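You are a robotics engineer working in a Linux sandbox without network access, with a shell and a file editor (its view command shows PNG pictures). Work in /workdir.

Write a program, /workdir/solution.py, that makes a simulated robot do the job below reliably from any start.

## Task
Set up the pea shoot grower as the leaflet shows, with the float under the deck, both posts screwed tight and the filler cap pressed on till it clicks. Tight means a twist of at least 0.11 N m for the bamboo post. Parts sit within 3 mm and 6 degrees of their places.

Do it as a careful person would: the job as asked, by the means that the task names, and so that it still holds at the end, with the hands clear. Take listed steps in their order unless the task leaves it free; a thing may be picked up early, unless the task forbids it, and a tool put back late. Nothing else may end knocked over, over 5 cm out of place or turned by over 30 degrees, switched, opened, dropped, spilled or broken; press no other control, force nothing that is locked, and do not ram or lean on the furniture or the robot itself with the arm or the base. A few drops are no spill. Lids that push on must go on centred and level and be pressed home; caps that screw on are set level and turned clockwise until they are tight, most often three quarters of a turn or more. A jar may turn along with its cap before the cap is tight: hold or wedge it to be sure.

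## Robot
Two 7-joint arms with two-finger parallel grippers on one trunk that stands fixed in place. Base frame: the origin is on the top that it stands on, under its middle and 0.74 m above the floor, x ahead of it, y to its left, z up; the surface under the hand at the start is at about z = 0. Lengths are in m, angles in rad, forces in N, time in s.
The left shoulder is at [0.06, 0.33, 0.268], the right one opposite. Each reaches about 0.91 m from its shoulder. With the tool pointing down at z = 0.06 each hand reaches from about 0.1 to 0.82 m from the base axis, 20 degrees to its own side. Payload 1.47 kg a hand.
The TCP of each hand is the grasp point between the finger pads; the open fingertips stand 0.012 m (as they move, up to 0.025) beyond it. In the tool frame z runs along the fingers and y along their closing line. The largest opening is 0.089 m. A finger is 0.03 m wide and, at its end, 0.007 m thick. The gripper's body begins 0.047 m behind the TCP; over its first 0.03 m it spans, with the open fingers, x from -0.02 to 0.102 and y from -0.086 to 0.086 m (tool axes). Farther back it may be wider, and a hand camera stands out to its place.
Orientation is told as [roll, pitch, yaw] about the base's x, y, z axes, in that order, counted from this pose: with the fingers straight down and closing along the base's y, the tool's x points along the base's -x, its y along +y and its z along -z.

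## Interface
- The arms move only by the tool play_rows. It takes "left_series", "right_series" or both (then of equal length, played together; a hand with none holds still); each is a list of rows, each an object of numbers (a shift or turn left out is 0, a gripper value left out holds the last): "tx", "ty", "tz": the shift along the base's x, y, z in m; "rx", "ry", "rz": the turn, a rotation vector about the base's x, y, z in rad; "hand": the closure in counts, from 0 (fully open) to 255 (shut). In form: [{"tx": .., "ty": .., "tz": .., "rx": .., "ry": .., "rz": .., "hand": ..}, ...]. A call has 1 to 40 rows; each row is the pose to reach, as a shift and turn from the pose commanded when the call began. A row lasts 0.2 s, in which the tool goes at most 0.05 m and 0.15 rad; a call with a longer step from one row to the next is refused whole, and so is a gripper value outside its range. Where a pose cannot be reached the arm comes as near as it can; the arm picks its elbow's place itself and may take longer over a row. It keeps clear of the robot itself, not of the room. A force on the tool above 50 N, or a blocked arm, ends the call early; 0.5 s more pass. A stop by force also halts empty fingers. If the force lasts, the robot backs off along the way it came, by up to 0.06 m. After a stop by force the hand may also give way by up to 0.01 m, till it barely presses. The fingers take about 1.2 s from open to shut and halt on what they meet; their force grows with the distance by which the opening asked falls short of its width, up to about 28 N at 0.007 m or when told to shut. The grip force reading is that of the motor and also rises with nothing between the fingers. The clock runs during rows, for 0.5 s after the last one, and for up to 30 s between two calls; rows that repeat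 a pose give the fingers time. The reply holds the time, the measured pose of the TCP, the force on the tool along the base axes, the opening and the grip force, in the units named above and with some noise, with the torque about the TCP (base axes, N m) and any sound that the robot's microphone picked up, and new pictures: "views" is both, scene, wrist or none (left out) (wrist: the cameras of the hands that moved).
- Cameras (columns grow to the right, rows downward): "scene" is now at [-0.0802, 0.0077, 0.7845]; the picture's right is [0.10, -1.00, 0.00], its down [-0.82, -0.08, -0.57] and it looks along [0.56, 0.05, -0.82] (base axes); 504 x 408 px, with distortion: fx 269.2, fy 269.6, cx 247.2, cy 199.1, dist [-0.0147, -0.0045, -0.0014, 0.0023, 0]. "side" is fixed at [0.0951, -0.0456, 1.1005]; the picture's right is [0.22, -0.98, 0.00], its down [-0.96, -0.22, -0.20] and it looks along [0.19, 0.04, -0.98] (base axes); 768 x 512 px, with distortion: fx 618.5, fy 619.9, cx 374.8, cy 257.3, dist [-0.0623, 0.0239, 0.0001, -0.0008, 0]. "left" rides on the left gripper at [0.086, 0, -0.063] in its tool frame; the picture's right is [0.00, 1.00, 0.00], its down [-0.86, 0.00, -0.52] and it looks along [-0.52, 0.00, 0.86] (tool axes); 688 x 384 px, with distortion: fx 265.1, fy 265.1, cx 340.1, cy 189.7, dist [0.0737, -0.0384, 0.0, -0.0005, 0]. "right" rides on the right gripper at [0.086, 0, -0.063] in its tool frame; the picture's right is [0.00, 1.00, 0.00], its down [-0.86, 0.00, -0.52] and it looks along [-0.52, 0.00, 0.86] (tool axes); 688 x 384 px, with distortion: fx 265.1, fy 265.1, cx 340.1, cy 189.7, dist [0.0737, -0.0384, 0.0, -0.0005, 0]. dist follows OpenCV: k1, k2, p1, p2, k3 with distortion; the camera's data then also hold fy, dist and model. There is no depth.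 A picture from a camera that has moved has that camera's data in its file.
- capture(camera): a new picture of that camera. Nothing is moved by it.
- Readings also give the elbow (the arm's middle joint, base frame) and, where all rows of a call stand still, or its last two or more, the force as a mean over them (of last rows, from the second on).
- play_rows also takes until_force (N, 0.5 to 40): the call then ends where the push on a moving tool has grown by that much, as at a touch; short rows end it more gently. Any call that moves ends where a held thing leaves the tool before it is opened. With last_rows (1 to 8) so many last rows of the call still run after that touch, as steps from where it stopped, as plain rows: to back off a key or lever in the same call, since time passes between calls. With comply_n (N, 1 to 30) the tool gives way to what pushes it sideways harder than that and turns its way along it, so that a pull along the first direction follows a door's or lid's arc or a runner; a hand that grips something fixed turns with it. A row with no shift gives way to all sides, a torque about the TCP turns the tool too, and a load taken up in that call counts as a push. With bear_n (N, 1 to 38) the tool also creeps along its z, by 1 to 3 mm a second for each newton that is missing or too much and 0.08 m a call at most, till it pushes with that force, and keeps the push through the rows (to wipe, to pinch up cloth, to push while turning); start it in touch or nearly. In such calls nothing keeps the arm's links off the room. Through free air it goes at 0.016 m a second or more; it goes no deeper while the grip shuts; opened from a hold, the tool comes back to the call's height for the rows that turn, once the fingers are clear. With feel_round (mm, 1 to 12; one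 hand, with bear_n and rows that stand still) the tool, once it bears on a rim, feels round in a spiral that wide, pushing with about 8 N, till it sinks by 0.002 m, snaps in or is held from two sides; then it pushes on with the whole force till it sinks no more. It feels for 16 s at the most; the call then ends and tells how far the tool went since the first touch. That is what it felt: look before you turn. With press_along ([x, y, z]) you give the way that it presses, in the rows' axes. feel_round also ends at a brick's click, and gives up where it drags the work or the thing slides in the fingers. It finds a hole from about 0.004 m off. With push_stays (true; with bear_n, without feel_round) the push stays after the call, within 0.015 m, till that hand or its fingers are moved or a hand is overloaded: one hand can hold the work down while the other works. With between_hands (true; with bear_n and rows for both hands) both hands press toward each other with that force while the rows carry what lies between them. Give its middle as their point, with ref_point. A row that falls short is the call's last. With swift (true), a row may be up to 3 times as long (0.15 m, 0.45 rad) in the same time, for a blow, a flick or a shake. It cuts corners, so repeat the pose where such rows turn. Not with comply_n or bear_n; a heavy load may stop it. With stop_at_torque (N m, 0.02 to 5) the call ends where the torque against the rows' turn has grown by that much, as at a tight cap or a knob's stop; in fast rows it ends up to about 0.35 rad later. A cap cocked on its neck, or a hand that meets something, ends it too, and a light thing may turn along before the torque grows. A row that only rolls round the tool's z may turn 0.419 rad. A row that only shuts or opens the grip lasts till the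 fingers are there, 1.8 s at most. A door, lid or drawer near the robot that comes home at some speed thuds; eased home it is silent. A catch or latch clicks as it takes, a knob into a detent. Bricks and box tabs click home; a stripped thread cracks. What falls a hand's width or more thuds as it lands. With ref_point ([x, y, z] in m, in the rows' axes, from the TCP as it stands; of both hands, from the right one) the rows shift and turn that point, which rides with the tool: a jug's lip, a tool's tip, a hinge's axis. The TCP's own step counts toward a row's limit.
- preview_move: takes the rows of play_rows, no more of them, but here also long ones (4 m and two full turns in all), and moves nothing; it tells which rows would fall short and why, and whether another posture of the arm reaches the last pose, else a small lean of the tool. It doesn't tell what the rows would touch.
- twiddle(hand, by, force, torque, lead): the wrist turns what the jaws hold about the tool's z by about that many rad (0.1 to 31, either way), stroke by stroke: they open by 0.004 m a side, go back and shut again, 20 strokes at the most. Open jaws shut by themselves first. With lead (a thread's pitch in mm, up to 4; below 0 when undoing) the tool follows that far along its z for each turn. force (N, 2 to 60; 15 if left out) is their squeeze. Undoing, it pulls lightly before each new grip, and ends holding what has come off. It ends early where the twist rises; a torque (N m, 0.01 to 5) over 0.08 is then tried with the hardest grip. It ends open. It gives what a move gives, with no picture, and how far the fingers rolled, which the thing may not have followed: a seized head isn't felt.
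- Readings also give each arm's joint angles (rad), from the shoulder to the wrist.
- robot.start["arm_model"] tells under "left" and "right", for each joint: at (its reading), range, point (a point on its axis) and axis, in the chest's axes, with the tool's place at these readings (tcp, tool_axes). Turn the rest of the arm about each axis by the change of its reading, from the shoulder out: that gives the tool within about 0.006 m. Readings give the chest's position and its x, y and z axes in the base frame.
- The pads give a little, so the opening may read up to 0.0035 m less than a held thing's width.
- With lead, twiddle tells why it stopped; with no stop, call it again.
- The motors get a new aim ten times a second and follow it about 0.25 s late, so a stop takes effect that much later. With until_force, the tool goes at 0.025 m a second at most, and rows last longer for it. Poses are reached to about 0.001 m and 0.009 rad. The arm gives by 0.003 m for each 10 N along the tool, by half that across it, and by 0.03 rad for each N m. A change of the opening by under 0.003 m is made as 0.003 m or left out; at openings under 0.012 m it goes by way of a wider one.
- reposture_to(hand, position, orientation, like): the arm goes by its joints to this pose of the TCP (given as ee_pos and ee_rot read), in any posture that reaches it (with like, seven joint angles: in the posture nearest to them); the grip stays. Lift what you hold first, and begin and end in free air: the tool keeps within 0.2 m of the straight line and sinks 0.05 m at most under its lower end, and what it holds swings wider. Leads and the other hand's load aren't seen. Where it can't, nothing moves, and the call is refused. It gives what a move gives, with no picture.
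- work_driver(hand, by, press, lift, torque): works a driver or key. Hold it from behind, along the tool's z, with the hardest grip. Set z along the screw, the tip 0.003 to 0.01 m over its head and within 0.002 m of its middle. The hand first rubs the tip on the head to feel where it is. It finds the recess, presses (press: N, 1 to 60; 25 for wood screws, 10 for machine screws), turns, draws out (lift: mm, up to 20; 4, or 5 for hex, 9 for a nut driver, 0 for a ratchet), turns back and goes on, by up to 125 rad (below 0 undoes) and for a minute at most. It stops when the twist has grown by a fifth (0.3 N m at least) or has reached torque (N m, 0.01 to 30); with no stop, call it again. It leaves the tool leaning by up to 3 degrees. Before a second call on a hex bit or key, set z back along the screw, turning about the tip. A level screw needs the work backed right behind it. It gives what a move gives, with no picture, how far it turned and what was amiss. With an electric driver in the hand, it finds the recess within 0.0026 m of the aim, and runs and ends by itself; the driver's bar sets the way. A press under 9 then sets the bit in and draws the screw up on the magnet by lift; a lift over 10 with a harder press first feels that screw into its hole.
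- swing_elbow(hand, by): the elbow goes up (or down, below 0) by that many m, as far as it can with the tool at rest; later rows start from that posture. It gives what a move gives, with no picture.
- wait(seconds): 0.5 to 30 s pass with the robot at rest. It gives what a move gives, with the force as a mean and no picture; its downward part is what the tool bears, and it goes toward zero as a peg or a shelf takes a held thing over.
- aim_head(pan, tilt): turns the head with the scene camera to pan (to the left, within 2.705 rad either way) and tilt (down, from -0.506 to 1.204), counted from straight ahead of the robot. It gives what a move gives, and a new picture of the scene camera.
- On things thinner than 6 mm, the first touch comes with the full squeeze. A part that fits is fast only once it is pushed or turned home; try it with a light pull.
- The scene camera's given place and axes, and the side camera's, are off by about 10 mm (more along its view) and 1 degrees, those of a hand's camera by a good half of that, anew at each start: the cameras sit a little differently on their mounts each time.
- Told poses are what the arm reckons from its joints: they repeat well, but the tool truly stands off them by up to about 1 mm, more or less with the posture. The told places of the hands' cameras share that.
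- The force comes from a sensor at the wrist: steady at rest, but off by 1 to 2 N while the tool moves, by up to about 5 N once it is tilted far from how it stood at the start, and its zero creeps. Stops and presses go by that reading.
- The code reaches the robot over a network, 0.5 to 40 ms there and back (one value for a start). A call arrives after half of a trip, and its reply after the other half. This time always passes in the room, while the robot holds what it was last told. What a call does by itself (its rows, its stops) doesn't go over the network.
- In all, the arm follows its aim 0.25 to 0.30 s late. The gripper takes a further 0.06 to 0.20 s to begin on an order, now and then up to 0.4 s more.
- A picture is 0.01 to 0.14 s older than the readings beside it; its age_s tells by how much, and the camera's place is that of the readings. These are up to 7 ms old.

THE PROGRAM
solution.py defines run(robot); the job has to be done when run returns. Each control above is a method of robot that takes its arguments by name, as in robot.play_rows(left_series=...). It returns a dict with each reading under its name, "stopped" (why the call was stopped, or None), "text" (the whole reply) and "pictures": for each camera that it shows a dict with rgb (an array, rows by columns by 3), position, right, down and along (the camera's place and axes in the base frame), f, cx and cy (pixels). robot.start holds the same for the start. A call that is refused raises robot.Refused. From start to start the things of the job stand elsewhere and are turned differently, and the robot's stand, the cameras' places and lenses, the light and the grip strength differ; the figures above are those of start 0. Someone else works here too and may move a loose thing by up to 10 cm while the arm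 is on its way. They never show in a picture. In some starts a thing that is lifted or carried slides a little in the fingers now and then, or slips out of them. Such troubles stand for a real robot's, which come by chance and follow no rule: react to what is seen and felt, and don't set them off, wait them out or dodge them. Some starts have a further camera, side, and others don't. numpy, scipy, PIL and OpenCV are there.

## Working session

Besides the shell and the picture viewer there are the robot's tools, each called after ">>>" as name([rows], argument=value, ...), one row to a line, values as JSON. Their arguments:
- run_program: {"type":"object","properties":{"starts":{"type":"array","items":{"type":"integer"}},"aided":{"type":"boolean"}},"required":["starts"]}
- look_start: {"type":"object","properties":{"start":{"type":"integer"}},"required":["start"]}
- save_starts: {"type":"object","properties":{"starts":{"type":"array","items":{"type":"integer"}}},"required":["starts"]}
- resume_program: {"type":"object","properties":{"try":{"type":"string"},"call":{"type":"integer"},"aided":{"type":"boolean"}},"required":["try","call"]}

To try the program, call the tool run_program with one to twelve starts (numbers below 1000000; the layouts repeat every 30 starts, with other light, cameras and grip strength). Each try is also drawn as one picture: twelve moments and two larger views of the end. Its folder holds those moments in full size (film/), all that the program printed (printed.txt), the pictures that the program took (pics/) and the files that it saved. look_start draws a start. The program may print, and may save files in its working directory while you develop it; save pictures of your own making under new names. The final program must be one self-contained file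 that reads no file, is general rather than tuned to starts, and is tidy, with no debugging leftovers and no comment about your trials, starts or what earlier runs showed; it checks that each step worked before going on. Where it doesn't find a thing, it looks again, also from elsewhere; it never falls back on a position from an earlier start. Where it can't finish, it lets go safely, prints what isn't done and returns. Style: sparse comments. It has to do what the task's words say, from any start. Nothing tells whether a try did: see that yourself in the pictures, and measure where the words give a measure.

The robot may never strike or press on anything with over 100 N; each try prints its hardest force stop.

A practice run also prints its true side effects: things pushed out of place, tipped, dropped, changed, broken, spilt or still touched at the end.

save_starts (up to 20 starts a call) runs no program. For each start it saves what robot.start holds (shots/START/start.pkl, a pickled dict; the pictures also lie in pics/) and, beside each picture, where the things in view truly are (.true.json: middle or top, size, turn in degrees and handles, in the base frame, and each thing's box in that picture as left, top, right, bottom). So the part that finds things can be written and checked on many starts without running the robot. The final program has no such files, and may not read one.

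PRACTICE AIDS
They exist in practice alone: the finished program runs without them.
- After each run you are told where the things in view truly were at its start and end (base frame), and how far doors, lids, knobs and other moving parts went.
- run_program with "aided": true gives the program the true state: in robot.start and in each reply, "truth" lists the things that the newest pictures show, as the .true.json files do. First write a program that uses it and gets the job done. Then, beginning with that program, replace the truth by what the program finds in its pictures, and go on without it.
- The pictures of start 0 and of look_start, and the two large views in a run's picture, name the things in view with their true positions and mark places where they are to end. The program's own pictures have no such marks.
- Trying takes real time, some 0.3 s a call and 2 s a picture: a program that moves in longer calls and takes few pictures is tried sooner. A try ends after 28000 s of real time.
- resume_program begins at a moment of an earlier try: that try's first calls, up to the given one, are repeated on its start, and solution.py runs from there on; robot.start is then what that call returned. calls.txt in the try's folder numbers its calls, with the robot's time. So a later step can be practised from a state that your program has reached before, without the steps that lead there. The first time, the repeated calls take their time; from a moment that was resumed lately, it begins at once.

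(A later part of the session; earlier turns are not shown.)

```bash
cd /workdir && cat src/60_job.py
```

```text
class Step:
    """A part and its seat on the part of an earlier step.

    Heights above the seat (mm): hover, at which it is carried there; touch, at which it first bears;
    rim, which the fingertips cannot pass."""

    def __init__(self, part, on, seat, hover, touch=0.0, rim=-np.inf):
        self.part, self.on, self.seat = part, on, frame(np.array(seat) * MM)
        self.hover, self.touch, self.rim = hover * MM, touch * MM, rim * MM
        self.home = on.home @ self.seat if on else self.seat

    def fall(self, grasp):
        """How far above the seat the part has to be let go."""
        return max(self.rim - tips(grasp, HOLDS[self.part].width), 0.0)


BASE = Step(TROUGH, None, (0, 0, 0), 0)
LID = Step(DECK, BASE, (0, 0, 65), 35)
POTS = [Step(POT, LID, (*xy, -40.3), 53) for xy in POT_SEATS]
STEPS = ([Step(FLOAT, BASE, (*STEM, 8), 31), LID, Step(CAP, LID, (*NECK, 11.3), 22, touch=1.5)]
         + [Step(POST, BASE, (*xy, 72), 26, touch=4.2) for xy in STUDS] + POTS
         + [Step(SEEDLING, pot, (0, 0, 3.8), 62, rim=54) for pot in POTS]
         + [Step(DOME, pot, (0, 0, 44.3), 42) for pot in POTS] + [Step(RAIL, BASE, (0, STUDS[0][1], 188), 26)])

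PARK = (0.36, 0.40, 0.33, 0.6)
OVER_MIDDLE = [(0.34, 0.02, 0.28, 0.0, -0.4), (0.38, 0.0, 0.30, 2.6, -0.3)]
OVER_TRAY = [(0.40, 0.33, 0.28, 2.9), (0.33, 0.33, 0.28, 1.57, -0.4)]
BESIDE_TRAY = [(0.36, 0.44, 0.30, 0.6, -0.3), (0.34, 0.20, 0.30, 1.2, -0.4)]
AT_LEAFLET = [(0.44, 0.12, 0.28, 0.1, 0, 0.2), (0.44, -0.06, 0.21, -0.2), (0.44, -0.03, 0.21, 0.4, 0, 0.45), (0.46, -0.04, 0.26, 0.9, 0, 0.1),
              (0.47, 0.0, 0.22, 1.57, 0, 0.5), (0.46, 0.1, 0.28, 2.2, 0, 0.6), (0.46, 0.03, 0.22, 2.7, 0, 0.8)]
KIT = {"left": (DECK, RAIL, FLOAT, CAP, POST), "right": (POT, SEEDLING, DOME)}
HEIGHTS = {DECK: (0.020, 0.003), RAIL: (0.012, 0.003)}
SEATED_GAP = 0.0028


class Job:
    def __init__(self, robot):
        self.robot = robot
        self.arms = [Arm(robot, "left"), Arm(robot, "right")]
        self.arm, self.load, self.inspector = self.arms[1], None, None
        self.loose, self.fitted, self.tried, self.board = [], {}, [], np.zeros((0, 3))

    def things(self, without=None):
        return [t for t in list(self.fitted.values()) + self.loose if t is not without]

    def cloud(self, without=None):
        return np.vstack([self.board] + [apply(t.pose, t.part.cloud) for t in self.things(without)])

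    def seat(self, step):
        return self.fitted[step.on].pose @ step.seat

    def target(self, step):
        """The seat, drawn a little toward its place on the trough so that the parts' play does not add up."""
        seat = self.seat(step)
        off = (self.fitted[BASE].pose @ step.home - seat)[:2, 3]
        return moved(seat, *unit(off) * min(np.linalg.norm(off) / 2, 0.0007) * (step.part is not CAP))

    def way(self, goal, opening=0.0):
        solids = [apply(self.load.held, s) for s in self.load.part.bulk] if self.load else []
        return route(self.arm, goal, self.cloud(self.load), max(self.arm.opening, opening), solids)

    def visit(self, goal, opening=OPEN):
        return self.arm.look(*self.way(goal, opening), opening=opening)

    def overview(self, viewpoints):
        return [self.visit(self.arm.viewpoint(*p)) for p in viewpoints]

    def park(self):
        self.arm.move(*self.way(self.arm.viewpoint(*PARK)))

    def use(self, arm):
        if arm is not self.arm:
            self.park()
            self.arm = arm

    def prepare(self):
        """Calibrates each hand's camera and finds the leaflet, the trough and the parts."""
        for arm in self.arms:
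            arm.unwind()
        self.arms[0].move(self.arms[0].viewpoint(*PARK))
        for arm in self.arms[::-1]:
            self.use(arm)
            views = [arm.look(arm.viewpoint(*p)) for p in OVER_MIDDLE[:1] + AT_LEAFLET + OVER_TRAY]
            arm.mount, doubt, marks = solve_mount(views)
            print('MOUNT', arm.side, arm.mount * 1000, doubt * 1000, len(marks))  #D
            if doubt > 0.002:
                raise Failed("the hand's camera could not be calibrated")
            self.board = max(self.board, leaning_board(marks), key=len)
            arm.wood = wood_tone(views[:1] + views[-2:])
            for view in views:
                view.wood = arm.wood
            self.level(self.find_trough(views[:1]))
            for view in views:
                view.remount(arm.mount)
            self.survey(views[-2:], KIT[arm.side])

    def find_trough(self, views):
        """Searches for the trough, also from other places. Returns the views that show it."""
        for viewpoints in ((), OVER_MIDDLE, BESIDE_TRAY):
            views = self.overview(viewpoints) or views
            for T in search(TROUGH, views, standing(TROUGH, 0), (0.12, 0.55, -0.3, 0.35)):
                self.fitted.setdefault(BASE, Thing(TROUGH, T))
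                self.shift(BASE, moved(T, z=-T[2, 3]))
                return views
        raise Failed("the trough was not found")

    def level(self, views):
        """Corrects the camera's place along the fingers so that the trough stands on the table."""
        T, share = best_fit(TROUGH, around(self.fitted[BASE].pose, 0.005), views, [0.003, 0.003, 0.002, 0, 0, 0.02])
        print('  level', show(T), 'share %.2f' % share)  #D
        if share > 0.8:
            self.arm.mount[:3] += CAMERA[2, :3] * np.clip(T[2, 3], -0.003, 0.003) / -views[0].tool[2, 2]

    def survey(self, views, kit):
        """Finds the loose parts of these kinds on the present arm's side."""
        area = (0.1, 0.6, *sorted((-0.05 * self.arm.sign, 0.68 * self.arm.sign)))
        for part in kit:
            count = sum(step.part is part and step not in self.fitted for step in STEPS)
            known, self.loose = [t for t in self.loose if t.part is part], [t for t in self.loose if t.part is not part]
            if count:
                rests = [T for z in HEIGHTS.get(part, (0.004,)) for T in standing(part, z)]
                clear = [view.without(t for t in self.things() if not t.part.round or t not in self.loose) for view in views]
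                found = [Thing(part, T) for T in search(part, clear, rests, area, count)]
                self.loose += (found + [t for t in known if all(gap(t.pose, f.pose) > 0.02 for f in found)])[:count]
        print('  loose', *['\n    %s %s' % (t.part.name, show(t.pose)) for t in self.loose if t.part in kit])  #D

    def shift(self, step, pose):
        """Moves a fitted part, and all that rests on it, to where it was seen."""
        change = pose @ inverse(self.fitted[step].pose)
        self.fitted[step].pose = pose
        for other, thing in self.fitted.items():
            if other.on is step:
                self.shift(other, change @ thing.pose)

    def uncovered(self, view, step):
        """The view without the fitted parts that may cover this one."""
        return view.without(t for s, t in self.fitted.items() if s not in (step, step.on) and t.part not in (TROUGH, DECK, FLOAT))

    def track(self, step, view, slack):
        """Updates the places of a fitted part and of those under it. Tells how well the best of them was seen."""
        seen = self.track(step.on, view, slack) if step.on else 0.0
        thing = self.fitted[step]
        start = thing.pose if step.on else moved(thing.pose, z=-thing.pose[2, 3])
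        starts = around(start, 0.005) if slack > 0.003 and not step.on else [start]
        T, share = best_fit(thing.look, starts, [self.uncovered(view, step)],
                            [slack, slack, 0 if step.on else MM / 2, 0, 0, 0 if thing.part.round else 6 * slack], (4 + 1000 * slack, 3, 2, 2))
        print('  track', thing.part.name, show(inverse(self.seat(step)) @ T if step.on else T), 'share %.2f' % share, 'moved %.1f' % (gap(T, thing.pose) * 1000))  #D
        if share > 0.5 and gap(T, thing.pose) < max(3 * slack, 0.003):
            self.shift(step, T)
        return max(share, seen)

    def inspect(self):
        """Looks straight down on the trough and updates its place."""
        for _ in range(3):
            trough = self.fitted[BASE].pose
            body, cloud, poses = Body(finger_solids(OPEN) + palm_solids(OPEN)), self.cloud(), []
            for k, height in product((1, 3), (0.27, 0.3, 0.33, 0.36)):
                R = tool_axes(heading(trough) + k * np.pi / 2, -0.5)
                T = frame(trough[:3, 3] + UP * height - R @ CAMERA[:3, 3], R)
                poses.append((strain(self.arm, T) + 10 * height + 9 * (body.clearance(T, cloud) < 0.016), T))
            poses = [T for _, T in sorted(poses, key=lambda p: p[0])]
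            view = self.visit(next((T for T in poses if self.arm.reaches(T)), poses[0]))
            if self.track(LID if LID in self.fitted else BASE, view, 0.004) > 0.65:
                self.inspector = self.arm
                return view
            self.find_trough([view])
        raise Failed("the trough was not found")

    def plan(self, step, thing):
        """Picks the arm, and the tool's poses for taking the thing and for letting it go."""
        hold = HOLDS[thing.part]
        for arm in sorted(self.arms, key=lambda a: np.linalg.norm(thing.pose[:2, 3] - a.shoulder)):
            self.use(arm)
            if self.inspector is not arm:
                self.inspect()
            plans, cloud = [], self.cloud(thing)
            for turn, lean in product(hold.turns, (0, 0.15, -0.15, 0.3, -0.3, 0.45)):
                grasp = hold.grasp(turn, lean)
                seat = moved(self.seat(step), z=step.fall(grasp))
                picks = ranked_poses(arm, thing.part, thing.pose, grasp, hold.wide, cloud, self.tried)
                places = ranked_poses(arm, thing.part, seat, grasp, hold.loose, cloud) if picks else []
                odd = 2 * abs(lean) + 3 * abs(np.sin(turn - hold.turns[0]))
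                plans += [(a + b + odd + 0.04 * abs(arm.twist(A) - arm.twist(B)), A, B) for (a, A), (b, B) in product(picks[:6], places[:6])]
            plans.sort(key=lambda p: p[0])
            for cost, A, B in plans[::1 + len(plans) // 15]:
                print('  plan %.2f' % cost, arm.side, show(A @ frame(R=DOWN)), show(B @ frame(R=DOWN)))  #D
                if arm.reaches(moved(A, z=0.06), A, moved(B, z=step.hover), B):
                    self.tried.append(A)
                    return A, B
        raise Failed("no way to take it")

    def over(self, thing, tool):
        """The tool raised until its fingertips are clear of the thing."""
        top = apply(thing.pose, thing.part.corners)[:, 2].max()
        return moved(tool, z=np.round(top + 0.022 - tips(tool, HOLDS[thing.part].width), 3))

    def reach_down(self, tool):
        """Brings the open fingers straight down to the pose, feeling for what is in the way."""
        arm, above = self.arm, self.arm.snapped(tool)
        arm.move(moved(above, z=arm.pose[2, 3] - above[2, 3] - 0.012))
        arm.move(arm.snapped(tool), stride=0.004, until_force=4)
        if np.linalg.norm(arm.pose[:3, 3] - tool[:3, 3]) > 0.003:
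            raise Failed("the fingers did not get there")

    def take(self, thing, tool):
        arm, part, hold = self.arm, thing.part, HOLDS[thing.part]
        grasp = inverse(thing.pose) @ tool
        view = self.visit(self.over(thing, tool), hold.wide)
        turn = 0 if part.round else 0.02
        T, share = fit(part, thing.pose, [view], [0.003, 0.003, 0.001, turn, turn, turn], (8, 5, 3, 2, 2))
        print('  close look', show(T), 'share %.2f colour %.2f moved %.1f' % (share, colour_score(part, T, [view]), gap(T, thing.pose) * 1000))  #D
        if share < 0.5 or gap(T, thing.pose) > 0.008:
            self.loose.remove(thing)
            raise Failed("it is no longer where it was seen")
        thing.pose = thing.home = T
        self.reach_down(T @ grasp)
        arm.grip(hold.soft)
        if not arm.holds(hold):
            raise Failed("the fingers did not close on it")
        thing.held = inverse(arm.pose) @ T
        thing.held[1, 3] -= apply(thing.held, hold.point)[1]
        self.load, arm.heard = thing, ""

    def see_load(self, view):
        """Finds the held part in the picture: it may have slid or swung between the pads."""
        thing, part, axes = self.load, self.load.part, view.tool[:3, :3]
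        T = view.tool @ thing.held
        pivot = apply(T, HOLDS[part].point + UP * 0.008)
        starts = [nudged(T, np.r_[axes[:, 2] * slide, axes[:, 1] * pitch], pivot)
                  for slide, pitch in product((0, 0.005), (0,) if part.round else (0, -0.08, 0.08))]
        pose, share = best_fit(part, starts, [view], [MM, MM / 2, MM, 0.01, 0.03, 0.01 * (not part.round)], (8, 5, 3, 2, 2), pivot, axes)
        if part is DOME:
            starts = [nudged(pose, np.r_[0, 0, 0, axes[:, 0] * roll], pivot) for roll in (0, -0.04, 0.04, -0.08, 0.08)]
            pose = best_fit(GLASS, starts, [view], [0, 0, 0, 0.02, 0.02, 0], (4, 3, 2, 2), pivot, axes)[0]
        held = inverse(view.tool) @ pose
        print('  in hand', ((held @ inverse(thing.held)) @ np.r_[apply(inverse(view.tool), pivot), 1] - np.r_[apply(inverse(view.tool), pivot), 1])[:3].round(4) * 1000, np.degrees(turn_between(thing.held, held)).round(1), 'share %.2f' % share)  #D
        if share < 0.33:
            raise Failed("it is not in the fingers as it should be")
        thing.pose, thing.held = pose, held

    def aim(self, seat):
        """The tool pose that has the held part at the seat."""
        part, held = self.load.part, self.load.held
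        off, period = wrap(heading(self.arm.pose @ held) - heading(seat)), 2 * np.pi / part.ways
        tool = seat @ flat(0, 0, 0, off if part.round else np.round(off / period) * period) @ inverse(held)
        return self.arm.snapped(tool, held[:3, 3])

    def lower(self, seat, past):
        """Lowers the held part until it bears, giving way to where an edge pushes it. Tells its height over the seat."""
        arm, free = self.arm, self.arm.reading("contact_force")
        for _ in range(4):
            tool = self.aim(seat)
            arm.move(moved(tool, z=np.round(arm.pose[2, 3] - tool[2, 3], 3) + MM))
            arm.move(moved(self.aim(seat), z=-past), stride=0.0015, until_force=3.5)
            print('  lowered to', show(inverse(seat) @ arm.pose @ self.load.held))  #D
            height, push = (arm.pose @ self.load.held)[2, 3] - seat[2, 3], (arm.reading("contact_force") - free)[:2]
            if height < SEATED_GAP or np.linalg.norm(push) < 0.6:
                break
            seat = moved(seat, *unit(push) * 0.0012)
        return height

    def lies_flat(self, seat):
        """Whether both ends of a long part have come down: it can pivot in the fingers when one end catches."""
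        self.see_load(self.arm.look())
        slab = self.load.part.solids[0]
        highest = apply(self.load.pose, slab[slab[:, 2] == 0])[:, 2].max() - seat[2, 3]
        print('  highest %.1f' % (highest * 1000))  #D
        return highest < 0.0045

    def hover(self, step, view):
        """Lines the held part up over its seat, by the hand's camera."""
        arm, long = self.arm, not step.part.round
        for _ in range(4):
            self.see_load(view)
            if self.track(step.on, view.without([self.load]), MM / 3 if long else MM) < 0.3 and not long:
                raise Failed("its seat is not to be seen")
            tool = self.aim(moved(self.target(step), z=step.hover))
            if np.linalg.norm((tool - arm.pose)[:3, 3]) < 0.005 and np.linalg.norm(turn_between(tool, arm.pose)) < 0.04:
                return
            view = arm.look(tool)
        raise Failed("it cannot be lined up")

    def bring(self, step, tool):
        arm = self.arm
        view = arm.look(*self.way(moved(tool, z=step.hover - step.fall(inverse(self.load.held)))), stride=0.03)
        for offset in around(frame(), 0.0016):
            self.hover(step, view)
            fall, above = step.fall(inverse(self.load.held)), arm.pose
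            seat = moved(self.target(step) @ offset, z=fall + step.touch)
            height = self.lower(seat, 0 if fall else 0.005)
            if -0.004 < height < SEATED_GAP and (step.part.round or self.lies_flat(seat)):
                return
            view = arm.look(moved(arm.pose, z=above[2, 3] - arm.pose[2, 3]), stride=0.01)
        raise Failed("it does not go onto its seat")

    def back_off(self, thing):
        return self.arm.look(moved(self.over(thing, self.arm.pose), z=0.015), stride=0.015)

    def release(self):
        """Opens the fingers and looks from above the part."""
        thing, self.load = self.load, None
        thing.pose = self.arm.pose @ thing.held
        self.arm.grip(HOLDS[thing.part].loose)
        return self.back_off(thing)

    def stand_over(self, step, grasp, opening):
        """Brings the handier arm upright over a fitted part. Returns the tool pose of that grasp on it."""
        def tool(arm):
            p = self.seat(step)[:3, 3] + UP * step.touch
            return flat(*p, arm.azimuth(p) + np.pi + 1.3) @ grasp

        self.use(min(self.arms, key=lambda a: strain(a, tool(a)) + (a is not self.arm)))
        self.track(step.on, self.visit(self.over(self.fitted[step], tool(self.arm)), opening), 0.002)
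        return tool(self.arm)

    def press(self, step):
        """Presses the cap with the shut fingertips until it clicks."""
        if "snap" not in self.arm.heard:
            tool = self.stand_over(step, frame(UP * (CAP.height + fingertip(0) + 0.002), DOWN), HOLDS[CAP].loose)
            self.arm.grip(0)
            self.reach_down(tool)
        arm = self.arm
        for force in (16, 27, 38, 38):
            if "snap" not in arm.heard:
                arm.play([{}] * 10, bear_n=force, press_along=[0, 0, -1])
        view = arm.look(moved(arm.pose, z=0.035), stride=0.01, opening=HOLDS[CAP].wide)
        if "snap" not in arm.heard:
            raise Failed("it did not click")
        return view

    def screw(self, step):
        """Turns the post until the twist rises; one that binds early is taken off its thread again."""
        hold = HOLDS[POST]
        self.reach_down(self.stand_over(step, hold.grasp(0, 0), hold.wide))
        arm, post = self.arm, self.fitted[step]
        reply = arm.read(self.robot.twiddle(hand=arm.side, by=28.8, force=30, torque=0.17, lead=1.25))
        post.turned += reply["fingers rolled"]
        tight = "torque" in (reply["stopped"] or "")
        if tight and post.turned < 10:
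            arm.read(self.robot.twiddle(hand=arm.side, by=-post.turned - 2, force=30, lead=-1.25))
            arm.grip(hold.loose)
            post.turned, tight = 0.0, False
        view = self.back_off(post)
        if not tight:
            raise Failed("it did not tighten")
        return view

    def sits(self, step, view, lift):
        """Whether the picture shows the part on its seat."""
        thing = self.fitted[step]
        self.track(step.on, view, 0.002)
        seat = moved(self.seat(step), z=lift)
        seat = seat @ flat(0, 0, 0, np.pi * (thing.part.ways == 2 and seat[:3, 0] @ thing.pose[:3, 0] < 0))
        T, share = fit(thing.look, seat, [self.uncovered(view, step)], [0.002, 0.002, 0, 0, 0, 0.01 * (not thing.part.round)])
        print('  CHECK flat', show(inverse(seat) @ T), 'share %.2f colour %.2f' % (share, colour_score(thing.look, T, [self.uncovered(view, step)])))  #D
        thing.pose = T if share > 0.5 and gap(T, seat) < 0.003 else seat
        return share > 0.35 and gap(T, seat) < 0.004

    def confirm(self, step, view, lift=0.0):
        if not self.sits(step, view or self.inspect(), lift) and not self.sits(step, self.inspect(), lift):
            del self.fitted[step]
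            raise Failed("it is not seen on its seat")

    def install(self, step):
        if step not in self.fitted:
            thing = min((t for t in self.loose if t.part is step.part), key=lambda t: abs(t.pose[1, 3]), default=None)
            if thing is None:
                raise Failed("it is not among the parts seen")
            pick, place = self.plan(step, thing)
            self.take(thing, pick)
            self.bring(step, place)
            view = self.release()
            self.loose.remove(thing)
            self.fitted[step], thing.look = thing, SEATED.get(step.part, step.part)
            self.confirm(step, None if step.part in (FLOAT, DECK) else view, step.touch)
        if step.part is CAP:
            self.confirm(step, self.press(step))
        if step.part is POST:
            self.confirm(step, self.screw(step))
        if step.part is POST or step is STEPS[-2]:
            self.inspector = None

    def let_go(self):
        """Takes a part that is still held back to where it stood, and lifts the hand clear."""
        arm, thing = self.arm, self.load
        if thing and arm.holds(HOLDS[thing.part]):
            arm.move(*self.way(moved(thing.home @ inverse(thing.held), z=0.025)), stride=0.03)
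            self.lower(thing.home, 0.002 if HOLDS[thing.part].soft else 0.008)
            self.release()
            thing.pose = thing.home
            return
        if thing:
            self.loose.remove(thing)
        self.load = None
        if arm.reading("gripper_force") > 0.5 and arm.opening > 0.003:
            arm.grip(arm.opening + 0.008)
        if arm.pose[2, 3] < 0.25:
            arm.move(moved(arm.pose, z=0.05), stride=0.015)

    def look_again(self, step):
        """Looks for the loose parts anew: over the part's own tray, and from elsewhere if it is not there."""
        kit = next(kit for kit in KIT.values() if step.part in kit)
        for arm, viewpoints in product(sorted(self.arms, key=lambda a: KIT[a.side] != kit), (OVER_TRAY, BESIDE_TRAY)):
            self.use(arm)
            self.survey(self.overview(viewpoints), kit)
            if any(t.part is step.part for t in self.loose):
                return
        raise Failed("it was not found")

    def work(self, step):
        self.tried = []
        for attempt in range(6):
            try:
                if attempt:
                    self.let_go()
                    self.inspector = None
                    if step not in self.fitted:
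                        self.look_again(step)
                return self.install(step)
            except (Failed, self.robot.Refused) as trouble:
                print(f"{step.part.name}: {trouble}")
                builtins.print(f"t{self.arm.reply['t']:.0f} {step.part.name}: {trouble}"[:70])  #D
        raise Failed(f"gave up on the {step.part.name}")


def run(robot):
    job, todo = Job(robot), list(STEPS)
    try:
        job.prepare()
        while todo:
            print('==', todo[0].part.name)  #D
            dump(job)  #D
            job.work(todo[0])
            todo.pop(0)
        job.inspect()  #D
    except (Failed, robot.Refused) as trouble:
        print(f"Stopped: {trouble}. Not done: {', '.join(step.part.name for step in todo)}.")
        say(f"Stopped: {trouble}. Not done: {len(todo)}")  #D
    for clear in (job.let_go, job.park):
        try:
            clear()
        except (Failed, robot.Refused) as trouble:
            print(f"The hand is not clear: {trouble}")
```

```bash
cd /workdir && cat dev/head.py dev/lib.py dev/build.py dev/part.sh dev/sum.py dev/final.py; ls runs; ls tmp | head -80
```

```text
import pickle, time, builtins, traceback
np.set_printoptions(linewidth=220, suppress=True, precision=4)
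_log = None
_shots = []
def print(*a):
    global _log
    _log = _log or open('log.txt', 'w')
    _log.write(' '.join(map(str, a)) + '\n'); _log.flush()
def say(*a):
    print(*a); builtins.print(*a)
def show(T):
    return '[%.1f %.1f %.1f | yaw %.1f tilt %.2f,%.2f]' % (*(T[:3, 3] * 1000), np.degrees(heading(T)), *np.degrees(T[:2, 2]))
def keep_view(arm, picture):
    print('  view', len(_shots), arm.side, 'bias', np.round(arm.bias * 1000, 1))
    _shots.append((str(len(_shots)), arm.side, picture, {k: v for k, v in arm.reply.items() if k != 'pictures'}, arm.mount))
class Spy:
    def __init__(s, robot): s._r = robot; s.start = robot.start; s.Refused = robot.Refused; s.n = 0
    def __getattr__(s, name):
        f = getattr(s._r, name)
        def call(**k):
            s.n += 1
            r = f(**k)
            if name in ('preview_move', 'capture'): return r
            h = k.get('hand') or ('left' if 'left_series' in k else 'right')
            o = {a: (len(b) if a.endswith('series') else b) for a, b in k.items()}
            plain = ('ee_pos', 'ee_rot', 'contact_force', 'torque', 'width', 'gripper_force', 'joint angles', 'elbow', 'mean force', "tool's z of")
            extra = {a: b for a, b in r.items() if a not in ('t', 'text', 'pictures', 'truth', 'chest position', 'chest axes', 'head pan, tilt') and not a.endswith(plain) and b is not None}
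            print('#%d t%.0f' % (s.n, r['t']), name, o, '->', r[h + '_ee_pos'], r[h + '_ee_rot'], 'F', r.get(h + '_mean force', r[h + '_contact_force']), 'M', r[h + '_torque'], 'w', r[h + '_width'], r[h + '_gripper_force'], 'j', np.round(r[h + '_joint angles'], 1), extra or '')
            return r
        return call
_states = {}
def dump(job):
    ix = lambda s: -1 if s is BASE else STEPS.index(s)
    _states[job.robot.n] = dict(fitted=[(ix(s), t.pose) for s, t in job.fitted.items()], loose=[(t.part.name, t.pose) for t in job.loose], board=job.board[::3].astype('f4'),
                                arms=[(a.mount.copy(), a.wood, a.bias.copy()) for a in job.arms], arm=job.arms.index(job.arm), views=len(_shots))
    print('STATE', job.robot.n); pickle.dump(_states, open('states.pkl', 'wb'))
def restore(robot, n, st):
    job = Job(robot); robot.n = n; P = {p.name: p for p in HOLDS}
    for i, T in st['fitted']:
        s = BASE if i < 0 else STEPS[i]; job.fitted[s] = Thing(s.part, T); job.fitted[s].look = SEATED.get(s.part, s.part)
    job.loose = [Thing(P[k], T) for k, T in st['loose']]; job.board = st['board'].astype(float); job.arm = job.arms[st['arm']]
    for a, (m, w, b) in zip(job.arms, st['arms']): a.mount, a.wood, a.bias = m, w, b
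    return job
import sys, glob, pickle, json, time
sys.path.insert(0, '/workdir/dev')
for f in sorted(glob.glob('/workdir/src/*.py')):
    exec(compile(''.join(l if not l.rstrip().endswith('#D') else '\n' for l in open(f)), f, 'exec'))
np.set_printoptions(linewidth=220, suppress=True, precision=2)
from truth import truth
def show(T): return '[%.1f %.1f %.1f | yaw %.1f tilt %.2f,%.2f]' % (*(T[:3, 3] * 1000), np.degrees(heading(T)), *np.degrees(T[:2, 2]))
NAMES = {'grower trough': TROUGH, 'water float': FLOAT, 'pot deck': DECK, 'plant pot': POT, 'seedling': SEEDLING, 'seedling dome': DOME, 'bamboo rail': RAIL, 'filler cap': CAP, 'bamboo post': POST}
def true_things(st):
    out = []
    for t in truth(st % 30):
        if t['name'] not in NAMES: continue
        p = NAMES[t['name']]; T = flat(*t['centre'][:2], t['foot_top_z'][0], np.radians(t['yaw']))
        if p is TROUGH: T = T @ frame((0, -0.015, 0))
        out.append((p, T))
    return out
def load(run):
    S = pickle.load(open(f'/workdir/runs/{run}/shots.pkl', 'rb'))
    M = {}
    for l in open(f'/workdir/runs/{run}/log.txt'):
        if l.startswith('MOUNT'): M[l.split()[1]] = np.array(l[l.index('[') + 1:l.index(']')].split(), float) / 1000
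    V = []
    for s in S:
        v = View(s[2], M.get(s[1], s[4]), s[3][s[1] + '_width']); v.side = s[1]; v.reply = s[3]; V.append(v)
    return V
def draw(v, items, scale=1.1, tag=''):
    im = cv2.resize(np.ascontiguousarray(v.rgb[:, :, ::-1]), None, fx=scale, fy=scale, interpolation=cv2.INTER_CUBIC)
    for part, T in items:
        P, px, n = outline(part, T, v)
        for p in (px + 0.5) * scale - 0.5: cv2.circle(im, tuple(np.round(p * 16).astype(int)), 8, (0, 0, 255), -1, cv2.LINE_AA, 4)
    im = np.ascontiguousarray(im[::-1, ::-1]); cv2.putText(im, str(tag), (5, 20), 0, 0.6, (0, 255, 255), 2)
    return im
def sheet(ims, cols=2, out='/workdir/tmp/a.png'):
    ims = list(ims)
    while len(ims) % cols: ims.append(ims[0] * 0)
    cv2.imwrite(out, np.vstack([np.hstack(ims[i:i + cols]) for i in range(0, len(ims), cols)]))
def load(run):
    S = pickle.load(open(f'/workdir/runs/{run}/shots.pkl', 'rb')); V = []
    try: st = pickle.load(open(f'/workdir/runs/{run}/states.pkl', 'rb')); st = st[min(st)]['arms']
    except OSError: st = None
    M = {l.split()[1]: np.array(l[l.index('[') + 1:l.index(']')].split(), float) / 1000 for l in open(f'/workdir/runs/{run}/log.txt') if l.startswith('MOUNT')}
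    for s in S:
        k = int(s[1] == 'right')
        v = View(s[2], st[k][0] if st else M.get(s[1], s[4]), s[3][s[1] + '_width']); v.side = s[1]; v.reply = s[3]; v.wood = st[k][1] if st else None; V.append(v)
    return V
def states(run): return list(pickle.load(open(f'/workdir/runs/{run}/states.pkl', 'rb')).values())
def crop(v, p, items=(), half=(66, 66), s=3, tag='', gain=1.0):
    c = v.project(np.array(p)); x0, y0 = np.round(c - half)
    Mx = np.array([[s, 0, -x0 * s + (s - 1) / 2], [0, s, -y0 * s + (s - 1) / 2]], float)
    im = cv2.warpAffine(np.ascontiguousarray(v.rgb[:, :, ::-1]), Mx, (int(2 * half[0] * s), int(2 * half[1] * s)), flags=cv2.INTER_CUBIC)
    im = (255 * (im / 255.) ** (1 / gain)).astype(np.uint8)
    for part, T in items:
        P, px, n = outline(part, T, v, 5)
        for q in px @ Mx[:, :2].T + Mx[:, 2]: cv2.circle(im, tuple(np.round(q * 16).astype(int)), 20, (0, 0, 255), -1, cv2.LINE_AA, 4)
    im = np.ascontiguousarray(im[::-1, ::-1]); cv2.putText(im, str(tag), (3, 15), 0, 0.5, (0, 255, 255), 1)
    return im
def truth_of(v, part=None, near=None):
    out = []
    for t in v.reply.get('truth') or []:
        if t['name'] in NAMES and (part is None or NAMES[t['name']] is part): out.append(t)
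    if near is not None: out = sorted(out, key=lambda t: np.linalg.norm(np.array(t['centre']) - near))[:1]
    return out
import sys, glob, re
src = [open(f).read() for f in sorted(glob.glob('/workdir/src/*.py'))]
if len(sys.argv) > 1 and sys.argv[1] == 'final':
    text = ''.join(l for l in ''.join(src).splitlines(True) if not l.rstrip().endswith('#D'))
else:
    text = src[0] + open('/workdir/dev/head.py').read() + ''.join(src[1:])
    if len(sys.argv) > 1: text += '\n\n' + open(sys.argv[1]).read()
    text += '''

_run = run
def run(robot):
    t0 = time.time()
    try:
        _run(Spy(robot))
    except Exception:
        say(traceback.format_exc())
    finally:
        pickle.dump(_shots, open('shots.pkl', 'wb')); say('real %.0f cpu %.0f' % (time.time() - t0, time.process_time()))
'''
open('/workdir/solution.py', 'w').write(text)
compile(text, 'solution.py', 'exec')
#!/bin/bash
# part.sh RUN 'step name' [lines]
awk -v k="== $2" '/^== /{f=($0==k)} f' runs/$1/log.txt | grep -v -E "^  view|cand|STATE|^    |loose" | sed -E "s/ j \[[^]]*\]//; s/M \[[^]]*\]//; s/play_rows //; s/_series': / /; s/\{'stopped': .stopped in row ([0-9]+) \([a-z ]*\): (.{22}).*/STOP \1 \2/; s/, 'views': 'wrist'//; s/ \| yaw/ y/; s/'until_force': /uf/; s/[{}']//g" | cut -c1-150 | head -${3:-60}
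import sys, re
for run in sys.argv[1:]:
    print('#####', run); line = ''
    for l in open(f'/workdir/runs/{run}/log.txt'):
        l = l.rstrip()
        if l.startswith('=='): print(line); line = l[3:7]
        elif l.startswith('  close look'): line += ' cl %s/%s/%s' % re.search(r'share (\S+) colour (\S+) moved (\S+)', l).groups()
        elif l.startswith('  in hand'): line += ' ih ' + re.sub(r'\s+', ' ', l[10:]).replace('share ', '').replace('[ ', '[').replace(' ]', ']')
        elif l.startswith('  lowered'): line += ' lo ' + l[13:].split('|')[0].strip() + ']'
        elif l.startswith('  CHECK flat'): line += ' CK ' + l[13:].split('|')[0].strip()[:-4] + '] %s/%s' % re.search(r'share (\S+) colour (\S+)', l).groups()
        elif 'twiddle' in l: line += ' TW ' + re.search(r"rolled': ([\d.]+)", l).group(1)
        elif l.startswith('#') and 'heard' in l: line += ' HEARD ' + re.search(r"'heard': '([^']*)", l).group(1) + ('@' + re.search(r"'bear_n': (\d+)", l).group(1) if 'bear_n' in l else '')
        elif l.startswith('  level'): line += ' level ' + l.split()[3] + ' ' + l.split()[-1]
        elif l.startswith('  preview'): line += ' PV'
        elif l[:1].islower() and ':' in l and not l[1].isdigit(): line += ' !!' + l.split(':', 1)[1][:50]
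    print(line)
exec(open('/workdir/dev/lib.py').read())
def report(things):
    tr=[t for t in things if t['name']=='grower trough'][0]
    best=None
    for dy in np.arange(-0.5,0.51,0.1):
        T=flat(*tr['centre'][:2],0,np.radians(tr['yaw']+dy))@frame((0,-0.015,0))
        e=sum(min(np.linalg.norm(apply(inverse(T),t['centre'])[:2]*1000-s) for s in np.array(STUDS))**2 for t in things if t['name']=='bamboo post')
        if best is None or e<best[0]: best=(e,T)
    T=best[1]; out=[]
    seats={FLOAT:[(*STEM,49)],DECK:[(0,0,75)],CAP:[(*NECK,84)],POST:[(*s,138) for s in STUDS],POT:[(*s,53) for s in POT_SEATS],SEEDLING:[(*s,66) for s in POT_SEATS],DOME:[(*s,147) for s in POT_SEATS],RAIL:[(0,72.8,194)]}
    seats[DOME]=[(*s,108) for s in POT_SEATS]; seats[RAIL]=[(0,72.8,193.5)]
    for p in seats:
        for t in things:
            if NAMES.get(t['name']) is p:
                q=apply(inverse(T),t['centre'])*1000; d=min((q-s for s in np.array(seats[p])),key=np.linalg.norm)
                out.append('%s(%.1f,%.1f,%.0f%s)'%(p.name[:4],*d,' t%d'%t['tilt'] if t.get('tilt') else '')+('!!' if np.linalg.norm(d)>2.6 else ''))
    return ' '.join(out)
if __name__=='__main__':
  for run in sys.argv[1:]:
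    S=pickle.load(open(f'/workdir/runs/{run}/shots.pkl','rb'))
    th=max((s[3].get('truth') or [] for s in S[-3:]),key=len)
    print(run, report(th) if th else 'no truth')
003_start0
004_start0
005_start0
005_start19
005_start24
006_start0
006_start24
006_start7
007_start0
008_start0
009_start0
010_start1
010_start19
010_start27
011_start0
012_start0
013_start0
014_start0
015_start0
015_start31
015_start32
016_start33
016_start34
016_start35
016_start36
016_start37
016_start38
016_start49
016_start57
017_start38
018_start38
019_start38
020_start38
021_start38
022_start38
023_start33
024_start39
024_start40
024_start41
024_start42
024_start43
024_start44
024_start45
024_start46
024_start65
024_start66
024_start68
024_start87
025_start43
026_start32
026_start38
026_start39
026_start40
026_start41
026_start42
026_start44
026_start45
026_start46
026_start65
026_start66
026_start68
a.png
acc.py
b.png
c.png
c1.py
c2.py
c3.py
c4.py
c5.py
c6.py
c7.py
c8.py
c9.py
capdome.pkl
d.png
dg.py
dry.py
m1.py
m2.py
m3.py
m4.py
m5.py
m6.py
mounts.pkl
side0.png
side1.png
side2.png
side3.png
side4.png
src_v1
src_v2
sv.py
sv2.py
t1.py
t2.py
t3.py
t4.py
t5.py
tail_soft.py
```

```bash
cd /workdir && dev/part.sh 024_start44 deck 120
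```

```text
== deck
  plan 0.42 left [370.2 329.1 56.6 y -142.7 tilt 6.81,5.19] [398.2 -33.0 99.9 | yaw 71.0 tilt -2.79,-8.10]
#39 t103 left 12 -> [0.3704, 0.3289, 0.0918] [-0.002, -0.15, -2.49] F [-0.1, 0.66, -0.13]  w 0.0359 0.0 
  close look [398.3 287.8 20.1 y -90.8 tilt 0.68,-0.04] share 0.95 colour 0.74 moved 0.6
#40 t104 left 1 -> [0.3722, 0.3277, 0.0797] [-0.009, -0.157, -2.489] F [-0.2, 0.3, 0.1]  w 0.0359 0.0 
#41 t106 left 7, uf4 -> [0.3705, 0.3277, 0.0555] [-0.009, -0.157, -2.49] F [-0.3, 0.1, 0.1]  w 0.0359 0.1 
#42 t108 left 2 -> [0.3706, 0.3276, 0.0555] [-0.007, -0.155, -2.49] F [-0.35, 0.01, 0.13]  w 0.0237 27.8 
#43 t114 left 30 -> [0.399, -0.0334, 0.1352] [-0.007, -0.154, 1.246] F [0.2, -0.31, -1.35]  w 0.0237 28.9 
  in hand [-0.1  0.8  0.1] [-0.2  0.1  0.1] share 0.91
  track trough [352.1 -14.7 0.0 y 122.8 tilt 0.00,0.00] share 0.60 moved 0.2
#44 t115 left 1 -> [0.4001, -0.0323, 0.1354] [-0.002, -0.143, 1.238] F [0.1, -0.4, -1.1]  w 0.0237 28.4 
#45 t120 left 27, uf3.5 -> [0.4007, -0.0329, 0.107] [-0.004, -0.143, 1.238] F [0.0, 0.1, -0.4]  w 0.0237 27.9 STOP 22 the force on the tool 
  lowered to [-0.8 -0.5 6.8 y 0.0 tilt 0.10,-0.21]
#46 t121 left 5 -> [0.4002, -0.0322, 0.1353] [-0.002, -0.143, 1.238] F [0.15, -0.13, -1.27]  w 0.0237 27.5 
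  in hand [ 0.1 -0.   0.1] [ 0.1 -0.7  0.1] share 0.89
  track trough [352.2 -14.6 -0.1 y 122.7 tilt 0.00,0.00] share 0.49 moved 0.1
#47 t122 left 1 -> [0.3991, -0.0319, 0.1367] [-0.005, -0.134, 1.237] F [0.2, -0.3, -1.3]  w 0.0237 27.9 
#48 t128 left 28, uf3.5 -> [0.3989, -0.0306, 0.1018] [0.005, -0.134, 1.241] F [0.2, -0.2, -0.3]  w 0.0237 27.2 STOP 27 the force on the tool 
  lowered to [1.0 -0.2 1.8 y 0.0 tilt -0.28,-0.31]
#49 t129 left 3 -> [0.3986, -0.0306, 0.1018] [0.003, -0.136, 1.243] F [0.09, -0.31, 0.35]  w 0.0237 28.4 
  in hand [ 0.1  0.  -0.4] [-0.7 -1.8  0.3] share 0.87
  highest 7.7
#50 t131 left 6 -> [0.3991, -0.031, 0.1353] [-0.003, -0.136, 1.243] F [0.07, -0.23, -1.23]  w 0.0237 27.2 
  in hand [-0.1  0.  -0.1] [-0.1  0.1 -0. ] share 0.91
  track trough [352.0 -14.3 -0.2 y 122.8 tilt 0.00,0.00] share 0.61 moved 0.4
#51 t132 left 1 -> [0.4013, -0.0327, 0.136] [-0.012, -0.11, 1.245] F [0.2, -0.3, -1.4]  w 0.0237 27.5 
#52 t137 left 28, uf3.5 -> [0.4018, -0.0331, 0.1069] [-0.012, -0.105, 1.243] F [0.0, 0.0, -0.5]  w 0.0237 27.8 STOP 22 the force on the tool 
  lowered to [-0.6 -0.9 7.4 y -0.1 tilt -0.12,-0.14]
#53 t138 left 5 -> [0.4012, -0.0325, 0.136] [-0.011, -0.105, 1.243] F [0.02, -0.22, -1.24]  w 0.0237 28.0 
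  in hand [ 0. -0. -0.] [ 0.3 -0.5  0.1] share 0.88
  track trough [351.9 -14.3 0.1 y 122.7 tilt 0.00,0.00] share 0.58 moved 0.1
#54 t139 left 1 -> [0.3978, -0.0323, 0.1363] [-0.014, -0.096, 1.25] F [0.2, -0.2, -1.3]  w 0.0237 28.1 
#55 t145 left 28, uf3.5 -> [0.3977, -0.0324, 0.1031] [-0.005, -0.096, 1.252] F [0.0, -0.3, -1.0]  w 0.0237 27.7 STOP 25 the force on the tool 
  lowered to [-0.1 1.1 3.3 y 0.3 tilt -0.21,-0.30]
#56 t146 left 6 -> [0.3985, -0.0319, 0.1368] [-0.007, -0.094, 1.252] F [-0.06, -0.27, -1.25]  w 0.0237 28.3 
  in hand [-0.  0. -0.] [-0.5  1.6  0.5] share 0.87
  track trough [351.9 -14.2 0.1 y 122.7 tilt 0.00,0.00] share 0.58 moved 0.0
#57 t147 left 1 -> [0.4015, -0.0309, 0.1378] [-0.017, -0.121, 1.262] F [0.0, -0.4, -1.3]  w 0.0237 28.0 
#58 t152 left 29, uf3.5 -> [0.4008, -0.0312, 0.1066] [-0.021, -0.118, 1.253] F [0.3, -0.1, -0.2]  w 0.0237 27.9 STOP 23 the force on the tool 
  lowered to [-0.3 0.2 6.7 y -0.2 tilt 0.29,-0.24]
#59 t154 left 6 -> [0.4004, -0.0307, 0.1368] [-0.019, -0.118, 1.253] F [0.27, -0.24, -1.16]  w 0.0237 27.8 
deck: it does not go onto its seat
#60 t160 left 27 -> [0.3701, 0.328, 0.0794] [-0.031, -0.134, -2.471] F [-0.4, 0.0, -1.4]  w 0.0237 27.1 
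#61 t161 left 1 -> [0.37, 0.3272, 0.0808] [-0.019, -0.133, -2.473] F [-0.2, 0.1, -1.2]  w 0.0237 27.7 
#62 t165 left 23, uf3.5 -> [0.3705, 0.3284, 0.0548] [-0.019, -0.134, -2.471] F [-0.6, -0.1, 0.4]  w 0.0237 27.9 STOP 20 the force on the tool 
  lowered to [-0.5 0.7 0.0 y -0.0 tilt -0.27,-0.32]
#63 t167 left 2 -> [0.37, 0.3283, 0.0549] [-0.026, -0.129, -2.47] F [-0.18, -0.06, 0.11]  w 0.0299 0.0 
#64 t169 left 6 -> [0.3704, 0.3285, 0.1064] [-0.03, -0.133, -2.47] F [-0.24, 0.13, 0.04]  w 0.0299 0.0 
#65 t171 left 10 -> [0.4, 0.3285, 0.2796] [0.003, 0.002, 2.902] F [-0.07, -0.01, 0.22]  w 0.0889 0.3 
#66 t175 left 14 -> [0.3308, 0.33, 0.2808] [0.0, 0.394, 1.569] F [-0.28, 0.97, 0.39]  w 0.0889 0.0 
#68 t184 left 20 -> [0.3152, -0.0391, 0.1731] [0.003, 0.505, -2.566] F [0.73, -0.59, -0.02]  w 0.0889 0.0 
  track trough [351.8 -14.5 0.0 y 122.8 tilt 0.00,0.00] share 0.91 moved 0.3
  plan 1.04 left [370.7 329.8 56.2 y 36.2 tilt 6.91,5.05] [397.7 -32.9 100.2 | yaw -109.0 tilt -2.79,-8.10]
#70 t189 left 23 -> [0.3646, 0.2834, 0.1018] [-0.001, 0.199, 0.984] F [-0.3, 0.3, -0.1]  w 0.0356 0.1 
#71 t191 left 5 -> [0.3714, 0.3295, 0.0912] [-0.004, 0.145, 0.632] F [-0.1, 0.39, -0.01]  w 0.0356 0.1 
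  close look [396.9 288.3 20.4 y -92.0 tilt -0.52,-0.12] share 0.98 colour 0.74 moved 0.9
#72 t191 left 1 -> [0.3704, 0.3285, 0.0789] [-0.002, 0.145, 0.632] F [-0.1, 0.2, 0.0]  w 0.0356 0.0 
#73 t193 left 6, uf4 -> [0.3703, 0.3288, 0.0567] [-0.002, 0.145, 0.632] F [-0.1, 0.2, -0.1]  w 0.0356 0.1 
#74 t195 left 2 -> [0.3706, 0.3283, 0.0568] [-0.002, 0.145, 0.632] F [-0.17, 0.06, 0.09]  w 0.0237 28.2 
#75 t201 left 29 -> [0.3911, 0.0609, 0.2065] [0.002, 0.147, -2.96] F [0.1, 0.3, -1.0]  w 0.0237 27.6 
#76 t205 left 16 -> [0.3989, -0.0336, 0.1355] [-0.002, 0.15, -1.897] F [0.26, -0.31, -1.45]  w 0.0237 28.0 
  in hand [ 0.2  0.2 -0.3] [-0.1 -0.1  0. ] share 0.76
  track trough [351.8 -14.5 -0.0 y 122.8 tilt 0.00,0.00] share 0.89 moved 0.0
#77 t206 left 1 -> [0.3989, -0.0335, 0.1361] [-0.002, 0.15, -1.897] F [0.2, -0.3, -1.0]  w 0.0237 28.1 
#78 t212 left 27, uf3.5 -> [0.3992, -0.0338, 0.1001] [-0.002, 0.15, -1.897] F [0.3, -0.4, -0.2]  w 0.0237 27.4 STOP 27 the force on the tool 
  lowered to [-0.7 -0.0 -1.1 y 0.2 tilt -0.07,-0.27]
#79 t213 left 3 -> [0.3992, -0.0338, 0.1001] [-0.002, 0.15, -1.897] F [0.06, -0.16, 0.11]  w 0.0237 27.8 
  in hand [-2.1 -0.9 -0.3] [-0.4  0.8  0.2] share 0.69
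  highest -0.1
#80 t214 left 2 -> [0.3992, -0.0339, 0.1] [0.0, 0.15, -1.897] F [0.1, -0.24, -0.02]  w 0.0299 0.1 
#81 t216 left 6 -> [0.3983, -0.0332, 0.1506] [0.0, 0.15, -1.897] F [0.02, -0.12, -0.11]  w 0.0299 0.0 
#83 t218 left 9 -> [0.3149, -0.0397, 0.1731] [0.005, 0.501, -2.562] F [0.52, -0.47, 0.04]  w 0.0884 0.0 
  track trough [352.5 -14.6 -0.1 y 122.9 tilt 0.00,0.00] share 0.93 moved 0.7
  track deck [-0.3 0.3 -1.2 y 0.0 tilt -0.27,0.60] share 0.84 moved 1.4
  track trough [352.5 -14.7 -0.1 y 122.9 tilt 0.00,0.00] share 0.93 moved 0.0
  CHECK flat [-0.4 0.4 0.0 y -0.0 tilt 0.00,0.00] share 0.96 colour 0.46
```

```bash
cd /workdir && python3 dev/sum.py 024_start{39,40,41,42,43,44,45,46,65,66,68,87} | grep -E "^(deck|####)" | cut -c1-700; cat tmp/m3.py tmp/m4.py
```

```text
##### 024_start39
deck cl 0.93/0.76/0.5 ih [-0.1 0.6 0.3] [-0.2 0.1 0.] 0.90 lo [0.0 -0.9 -0.2] ih [0. -0. 0.1] [0.2 -0.4 0.1] 0.86 CK [-0.3 -1.1] 0.98/0.25
##### 024_start40
deck cl 0.99/0.73/0.3 ih [0.2 0.4 0.1] [0. -0. 0.] 0.85 lo [-0.1 -0.1 -0.2] ih [-1.7 -1. -0.2] [-0.3 -0. 0.2] 0.69 CK [-0.4 0.6] 0.94/0.40
##### 024_start41
deck cl 0.89/0.74/0.9 ih [0.2 0.8 0.6] [-0.2 0. 0.] 0.78 lo [-0.3 -0.2 -0.3] ih [-0. 0.1 -0.1] [0.2 -0.2 0.2] 0.80 CK [-0.4 -0.4] 0.94/0.13
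##### 024_start42
deck cl 0.94/0.78/1.3 ih [0. 0.1 -0.2] [-0. -0. 0.] 0.67 lo [-0.1 0.2 -0.8] ih [-2.2 -0.8 -0.3] [-0.5 0.9 0.2] 0.65 CK [0.1 -0.1] 0.95/0.67
##### 024_start43
deck cl 0.96/0.76/0.8 ih [0. 0.1 -0.3] [-0.2 -0.1 -0.1] 0.78 lo [0.5 -0.1 -0.4] ih [-1.5 -0.5 -0.5] [-0.2 0.6 0.3] 0.70 CK [0.1 0.5] 0.96/0.70
##### 024_start44
deck cl 0.95/0.74/0.6 ih [-0.1 0.8 0.1] [-0.2 0.1 0.1] 0.91 lo [-0.8 -0.5 6.8] ih [0.1 -0. 0.1] [0.1 -0.7 0.1] 0.89 lo [1.0 -0.2 1.8] ih [0.1 0. -0.4] [-0.7 -1.8 0.3] 0.87 ih [-0.1 0. -0.1] [-0.1 0.1 -0.] 0.91 lo [-0.6 -0.9 7.4] ih [0. -0. -0.] [0.3 -0.5 0.1] 0.88 lo [-0.1 1.1 3.3] ih [-0. 0. -0.] [-0.5 1.6 0.5] 0.87 lo [-0.3 0.2 6.7] !! it does not go onto its seat lo [-0.5 0.7 0.0] cl 0.98/0.74/0.9 ih [0.2 0.2 -0.3] [-0.1 -0.1 0.] 0.76 lo [-0.7 -0.0 -1.1] ih [-2.1 -0.9 -0.3] [-0.4 0.8 0.2] 0.69 CK [-0.4 0.4] 0.96/0.46
##### 024_start45
deck cl 0.94/0.79/0.2 ih [0.4 0.6 0.4] [-0.3 0.1 0.1] 0.84 lo [-0.5 0.6 -0.9] ih [0. -0.2 -0.3] [0.2 0.1 0.1] 0.87 CK [-0.7 0.1] 0.98/0.48
##### 024_start46
deck cl 0.94/0.81/0.4 ih [0.2 0.8 0.1] [-0.1 0.1 0.2] 0.89 lo [-0.1 0.4 -0.7] ih [-0.1 -0. 0.] [0.1 -0.3 0.1] 0.88 CK [0.1 0.4] 0.96/0.63
##### 024_start65
deck cl 0.90/0.78/0.1 ih [-0.1 0.7 1.] [-0.4 0. 0.2] 0.80 lo [1.0 -0.5 -0.2] ih [0. 0. -0.2] [-0.1 -0.4 0.4] 0.82 CK [0.9 -1.0] 0.96/0.64
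##### 024_start66
deck cl 0.94/0.75/1.6 ih [0.2 0.5 -0.] [0. -0.3 0.1] 0.81 lo [0.7 -1.2 2.0] ih [-0.5 -0.6 -1.7] [1.3 -2.3 0.6] 0.66 ih [0.8 0.7 0.9] [1.1 -1.8 0.2] 0.79 ih [-0.2 0. 0.6] [0.3 -0.1 0.1] 0.81 lo [1.6 0.3 7.9] ih [-0. -0. 0.1] [0.1 -0.4 0.2] 0.82 lo [0.1 -0.8 5.3] lo [0.2 0.4 4.4] lo [0.4 1.1 0.1] ih [-0.8 -0.7 0.] [-0. 0.1 0.6] 0.71 CK [1.0 -0.2] 0.96/0.64
##### 024_start68
deck cl 0.95/0.74/0.6 ih [-0.2 0.5 0.3] [-0.2 0.2 0.] 0.86 lo [-0.1 -0.1 0.1] ih [-0.1 0.1 -0.1] [-0. -0.3 0.2] 0.86 CK [0.1 -0.4] 0.95/0.63
##### 024_start87
deck cl 0.93/0.74/0.6 ih [0. 0.3 0.1] [0. 0. 0.1] 0.79 lo [0.2 -0.0 -0.7] ih [-1.6 -0.9 -0.4] [0. 0.3 0.2] 0.67 CK [0.8 0.9] 0.99/0.56
exec(open('/workdir/dev/lib.py').read())
import re
def views_of(run, step, key, nth=None):
    out=[]; part=None
    for l in open(f'runs/{run}/log.txt'):
        if l.startswith('== '): part=l[3:].strip()
        m=re.match(r'  view (\d+)',l)
        if m: last=int(m[1])
        if part==step and key in l: out.append((last,l.strip()))
    return out
if __name__=='__main__':
    run='024_start65'; V=load(run); ims=[]
    L=views_of(run,'filler cap','in hand')
    for k,l in [L[0],L[1],L[-1]]:
        v=V[k]; t=truth_of(v,CAP)[0]; print(k,l,t['centre'],t.get('tilt'),'in tool',apply(inverse(v.tool),t['centre'])*1000)
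        ims.append(crop(v,t['centre'],half=(80,80),s=3,tag=k,gain=1.3))
    sheet(ims,3)
exec(open('/workdir/tmp/m3.py').read().split("if __name__")[0])
import os, collections
from multiprocessing import Pool
RUNS=[r for r in sorted(os.listdir('runs')) if r[:3] in ('024',)]
def true_pose(t,part):
    T=flat(*t['centre'],np.radians(t['yaw']))
    return T@frame((0,0,-part.height/2))
def one(run):
    V=load(run); out=[]
    for part in (FLOAT,CAP,POST,POT,SEEDLING,DOME):
        for key in ('close look','in hand'):
            for k,l in views_of(run,part.name,key):
                v=V[k]; t=truth_of(v,part,apply(v.tool,(0,0,0.06 if key!='in hand' else 0.03)))
                if not t or t[0].get('tilt',0)>1: continue
                T=true_pose(t[0],part)
                if np.linalg.norm(T[:2,3]-apply(v.tool,(0,0,0.05))[:2])>0.04: continue
                F,s=fit(part,T,[v],[0.004,0.004,0.004,0,0,0],(4,3,2,2,2))
                a=spin(UP*facing(v.tool))
                out.append((part.name,key,(F-T)[:3,3]@a*1000,s))
    return out
if __name__=='__main__':
    with Pool(2) as P: R=sum(P.map(one,RUNS),[])
    by=collections.defaultdict(list)
    for n,k,d,s in R: by[n,k].append(np.r_[d,s])
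    for k,v in by.items():
        v=np.array(v); print(k,len(v),'median',np.median(v,0),'sd',v.std(0))
```

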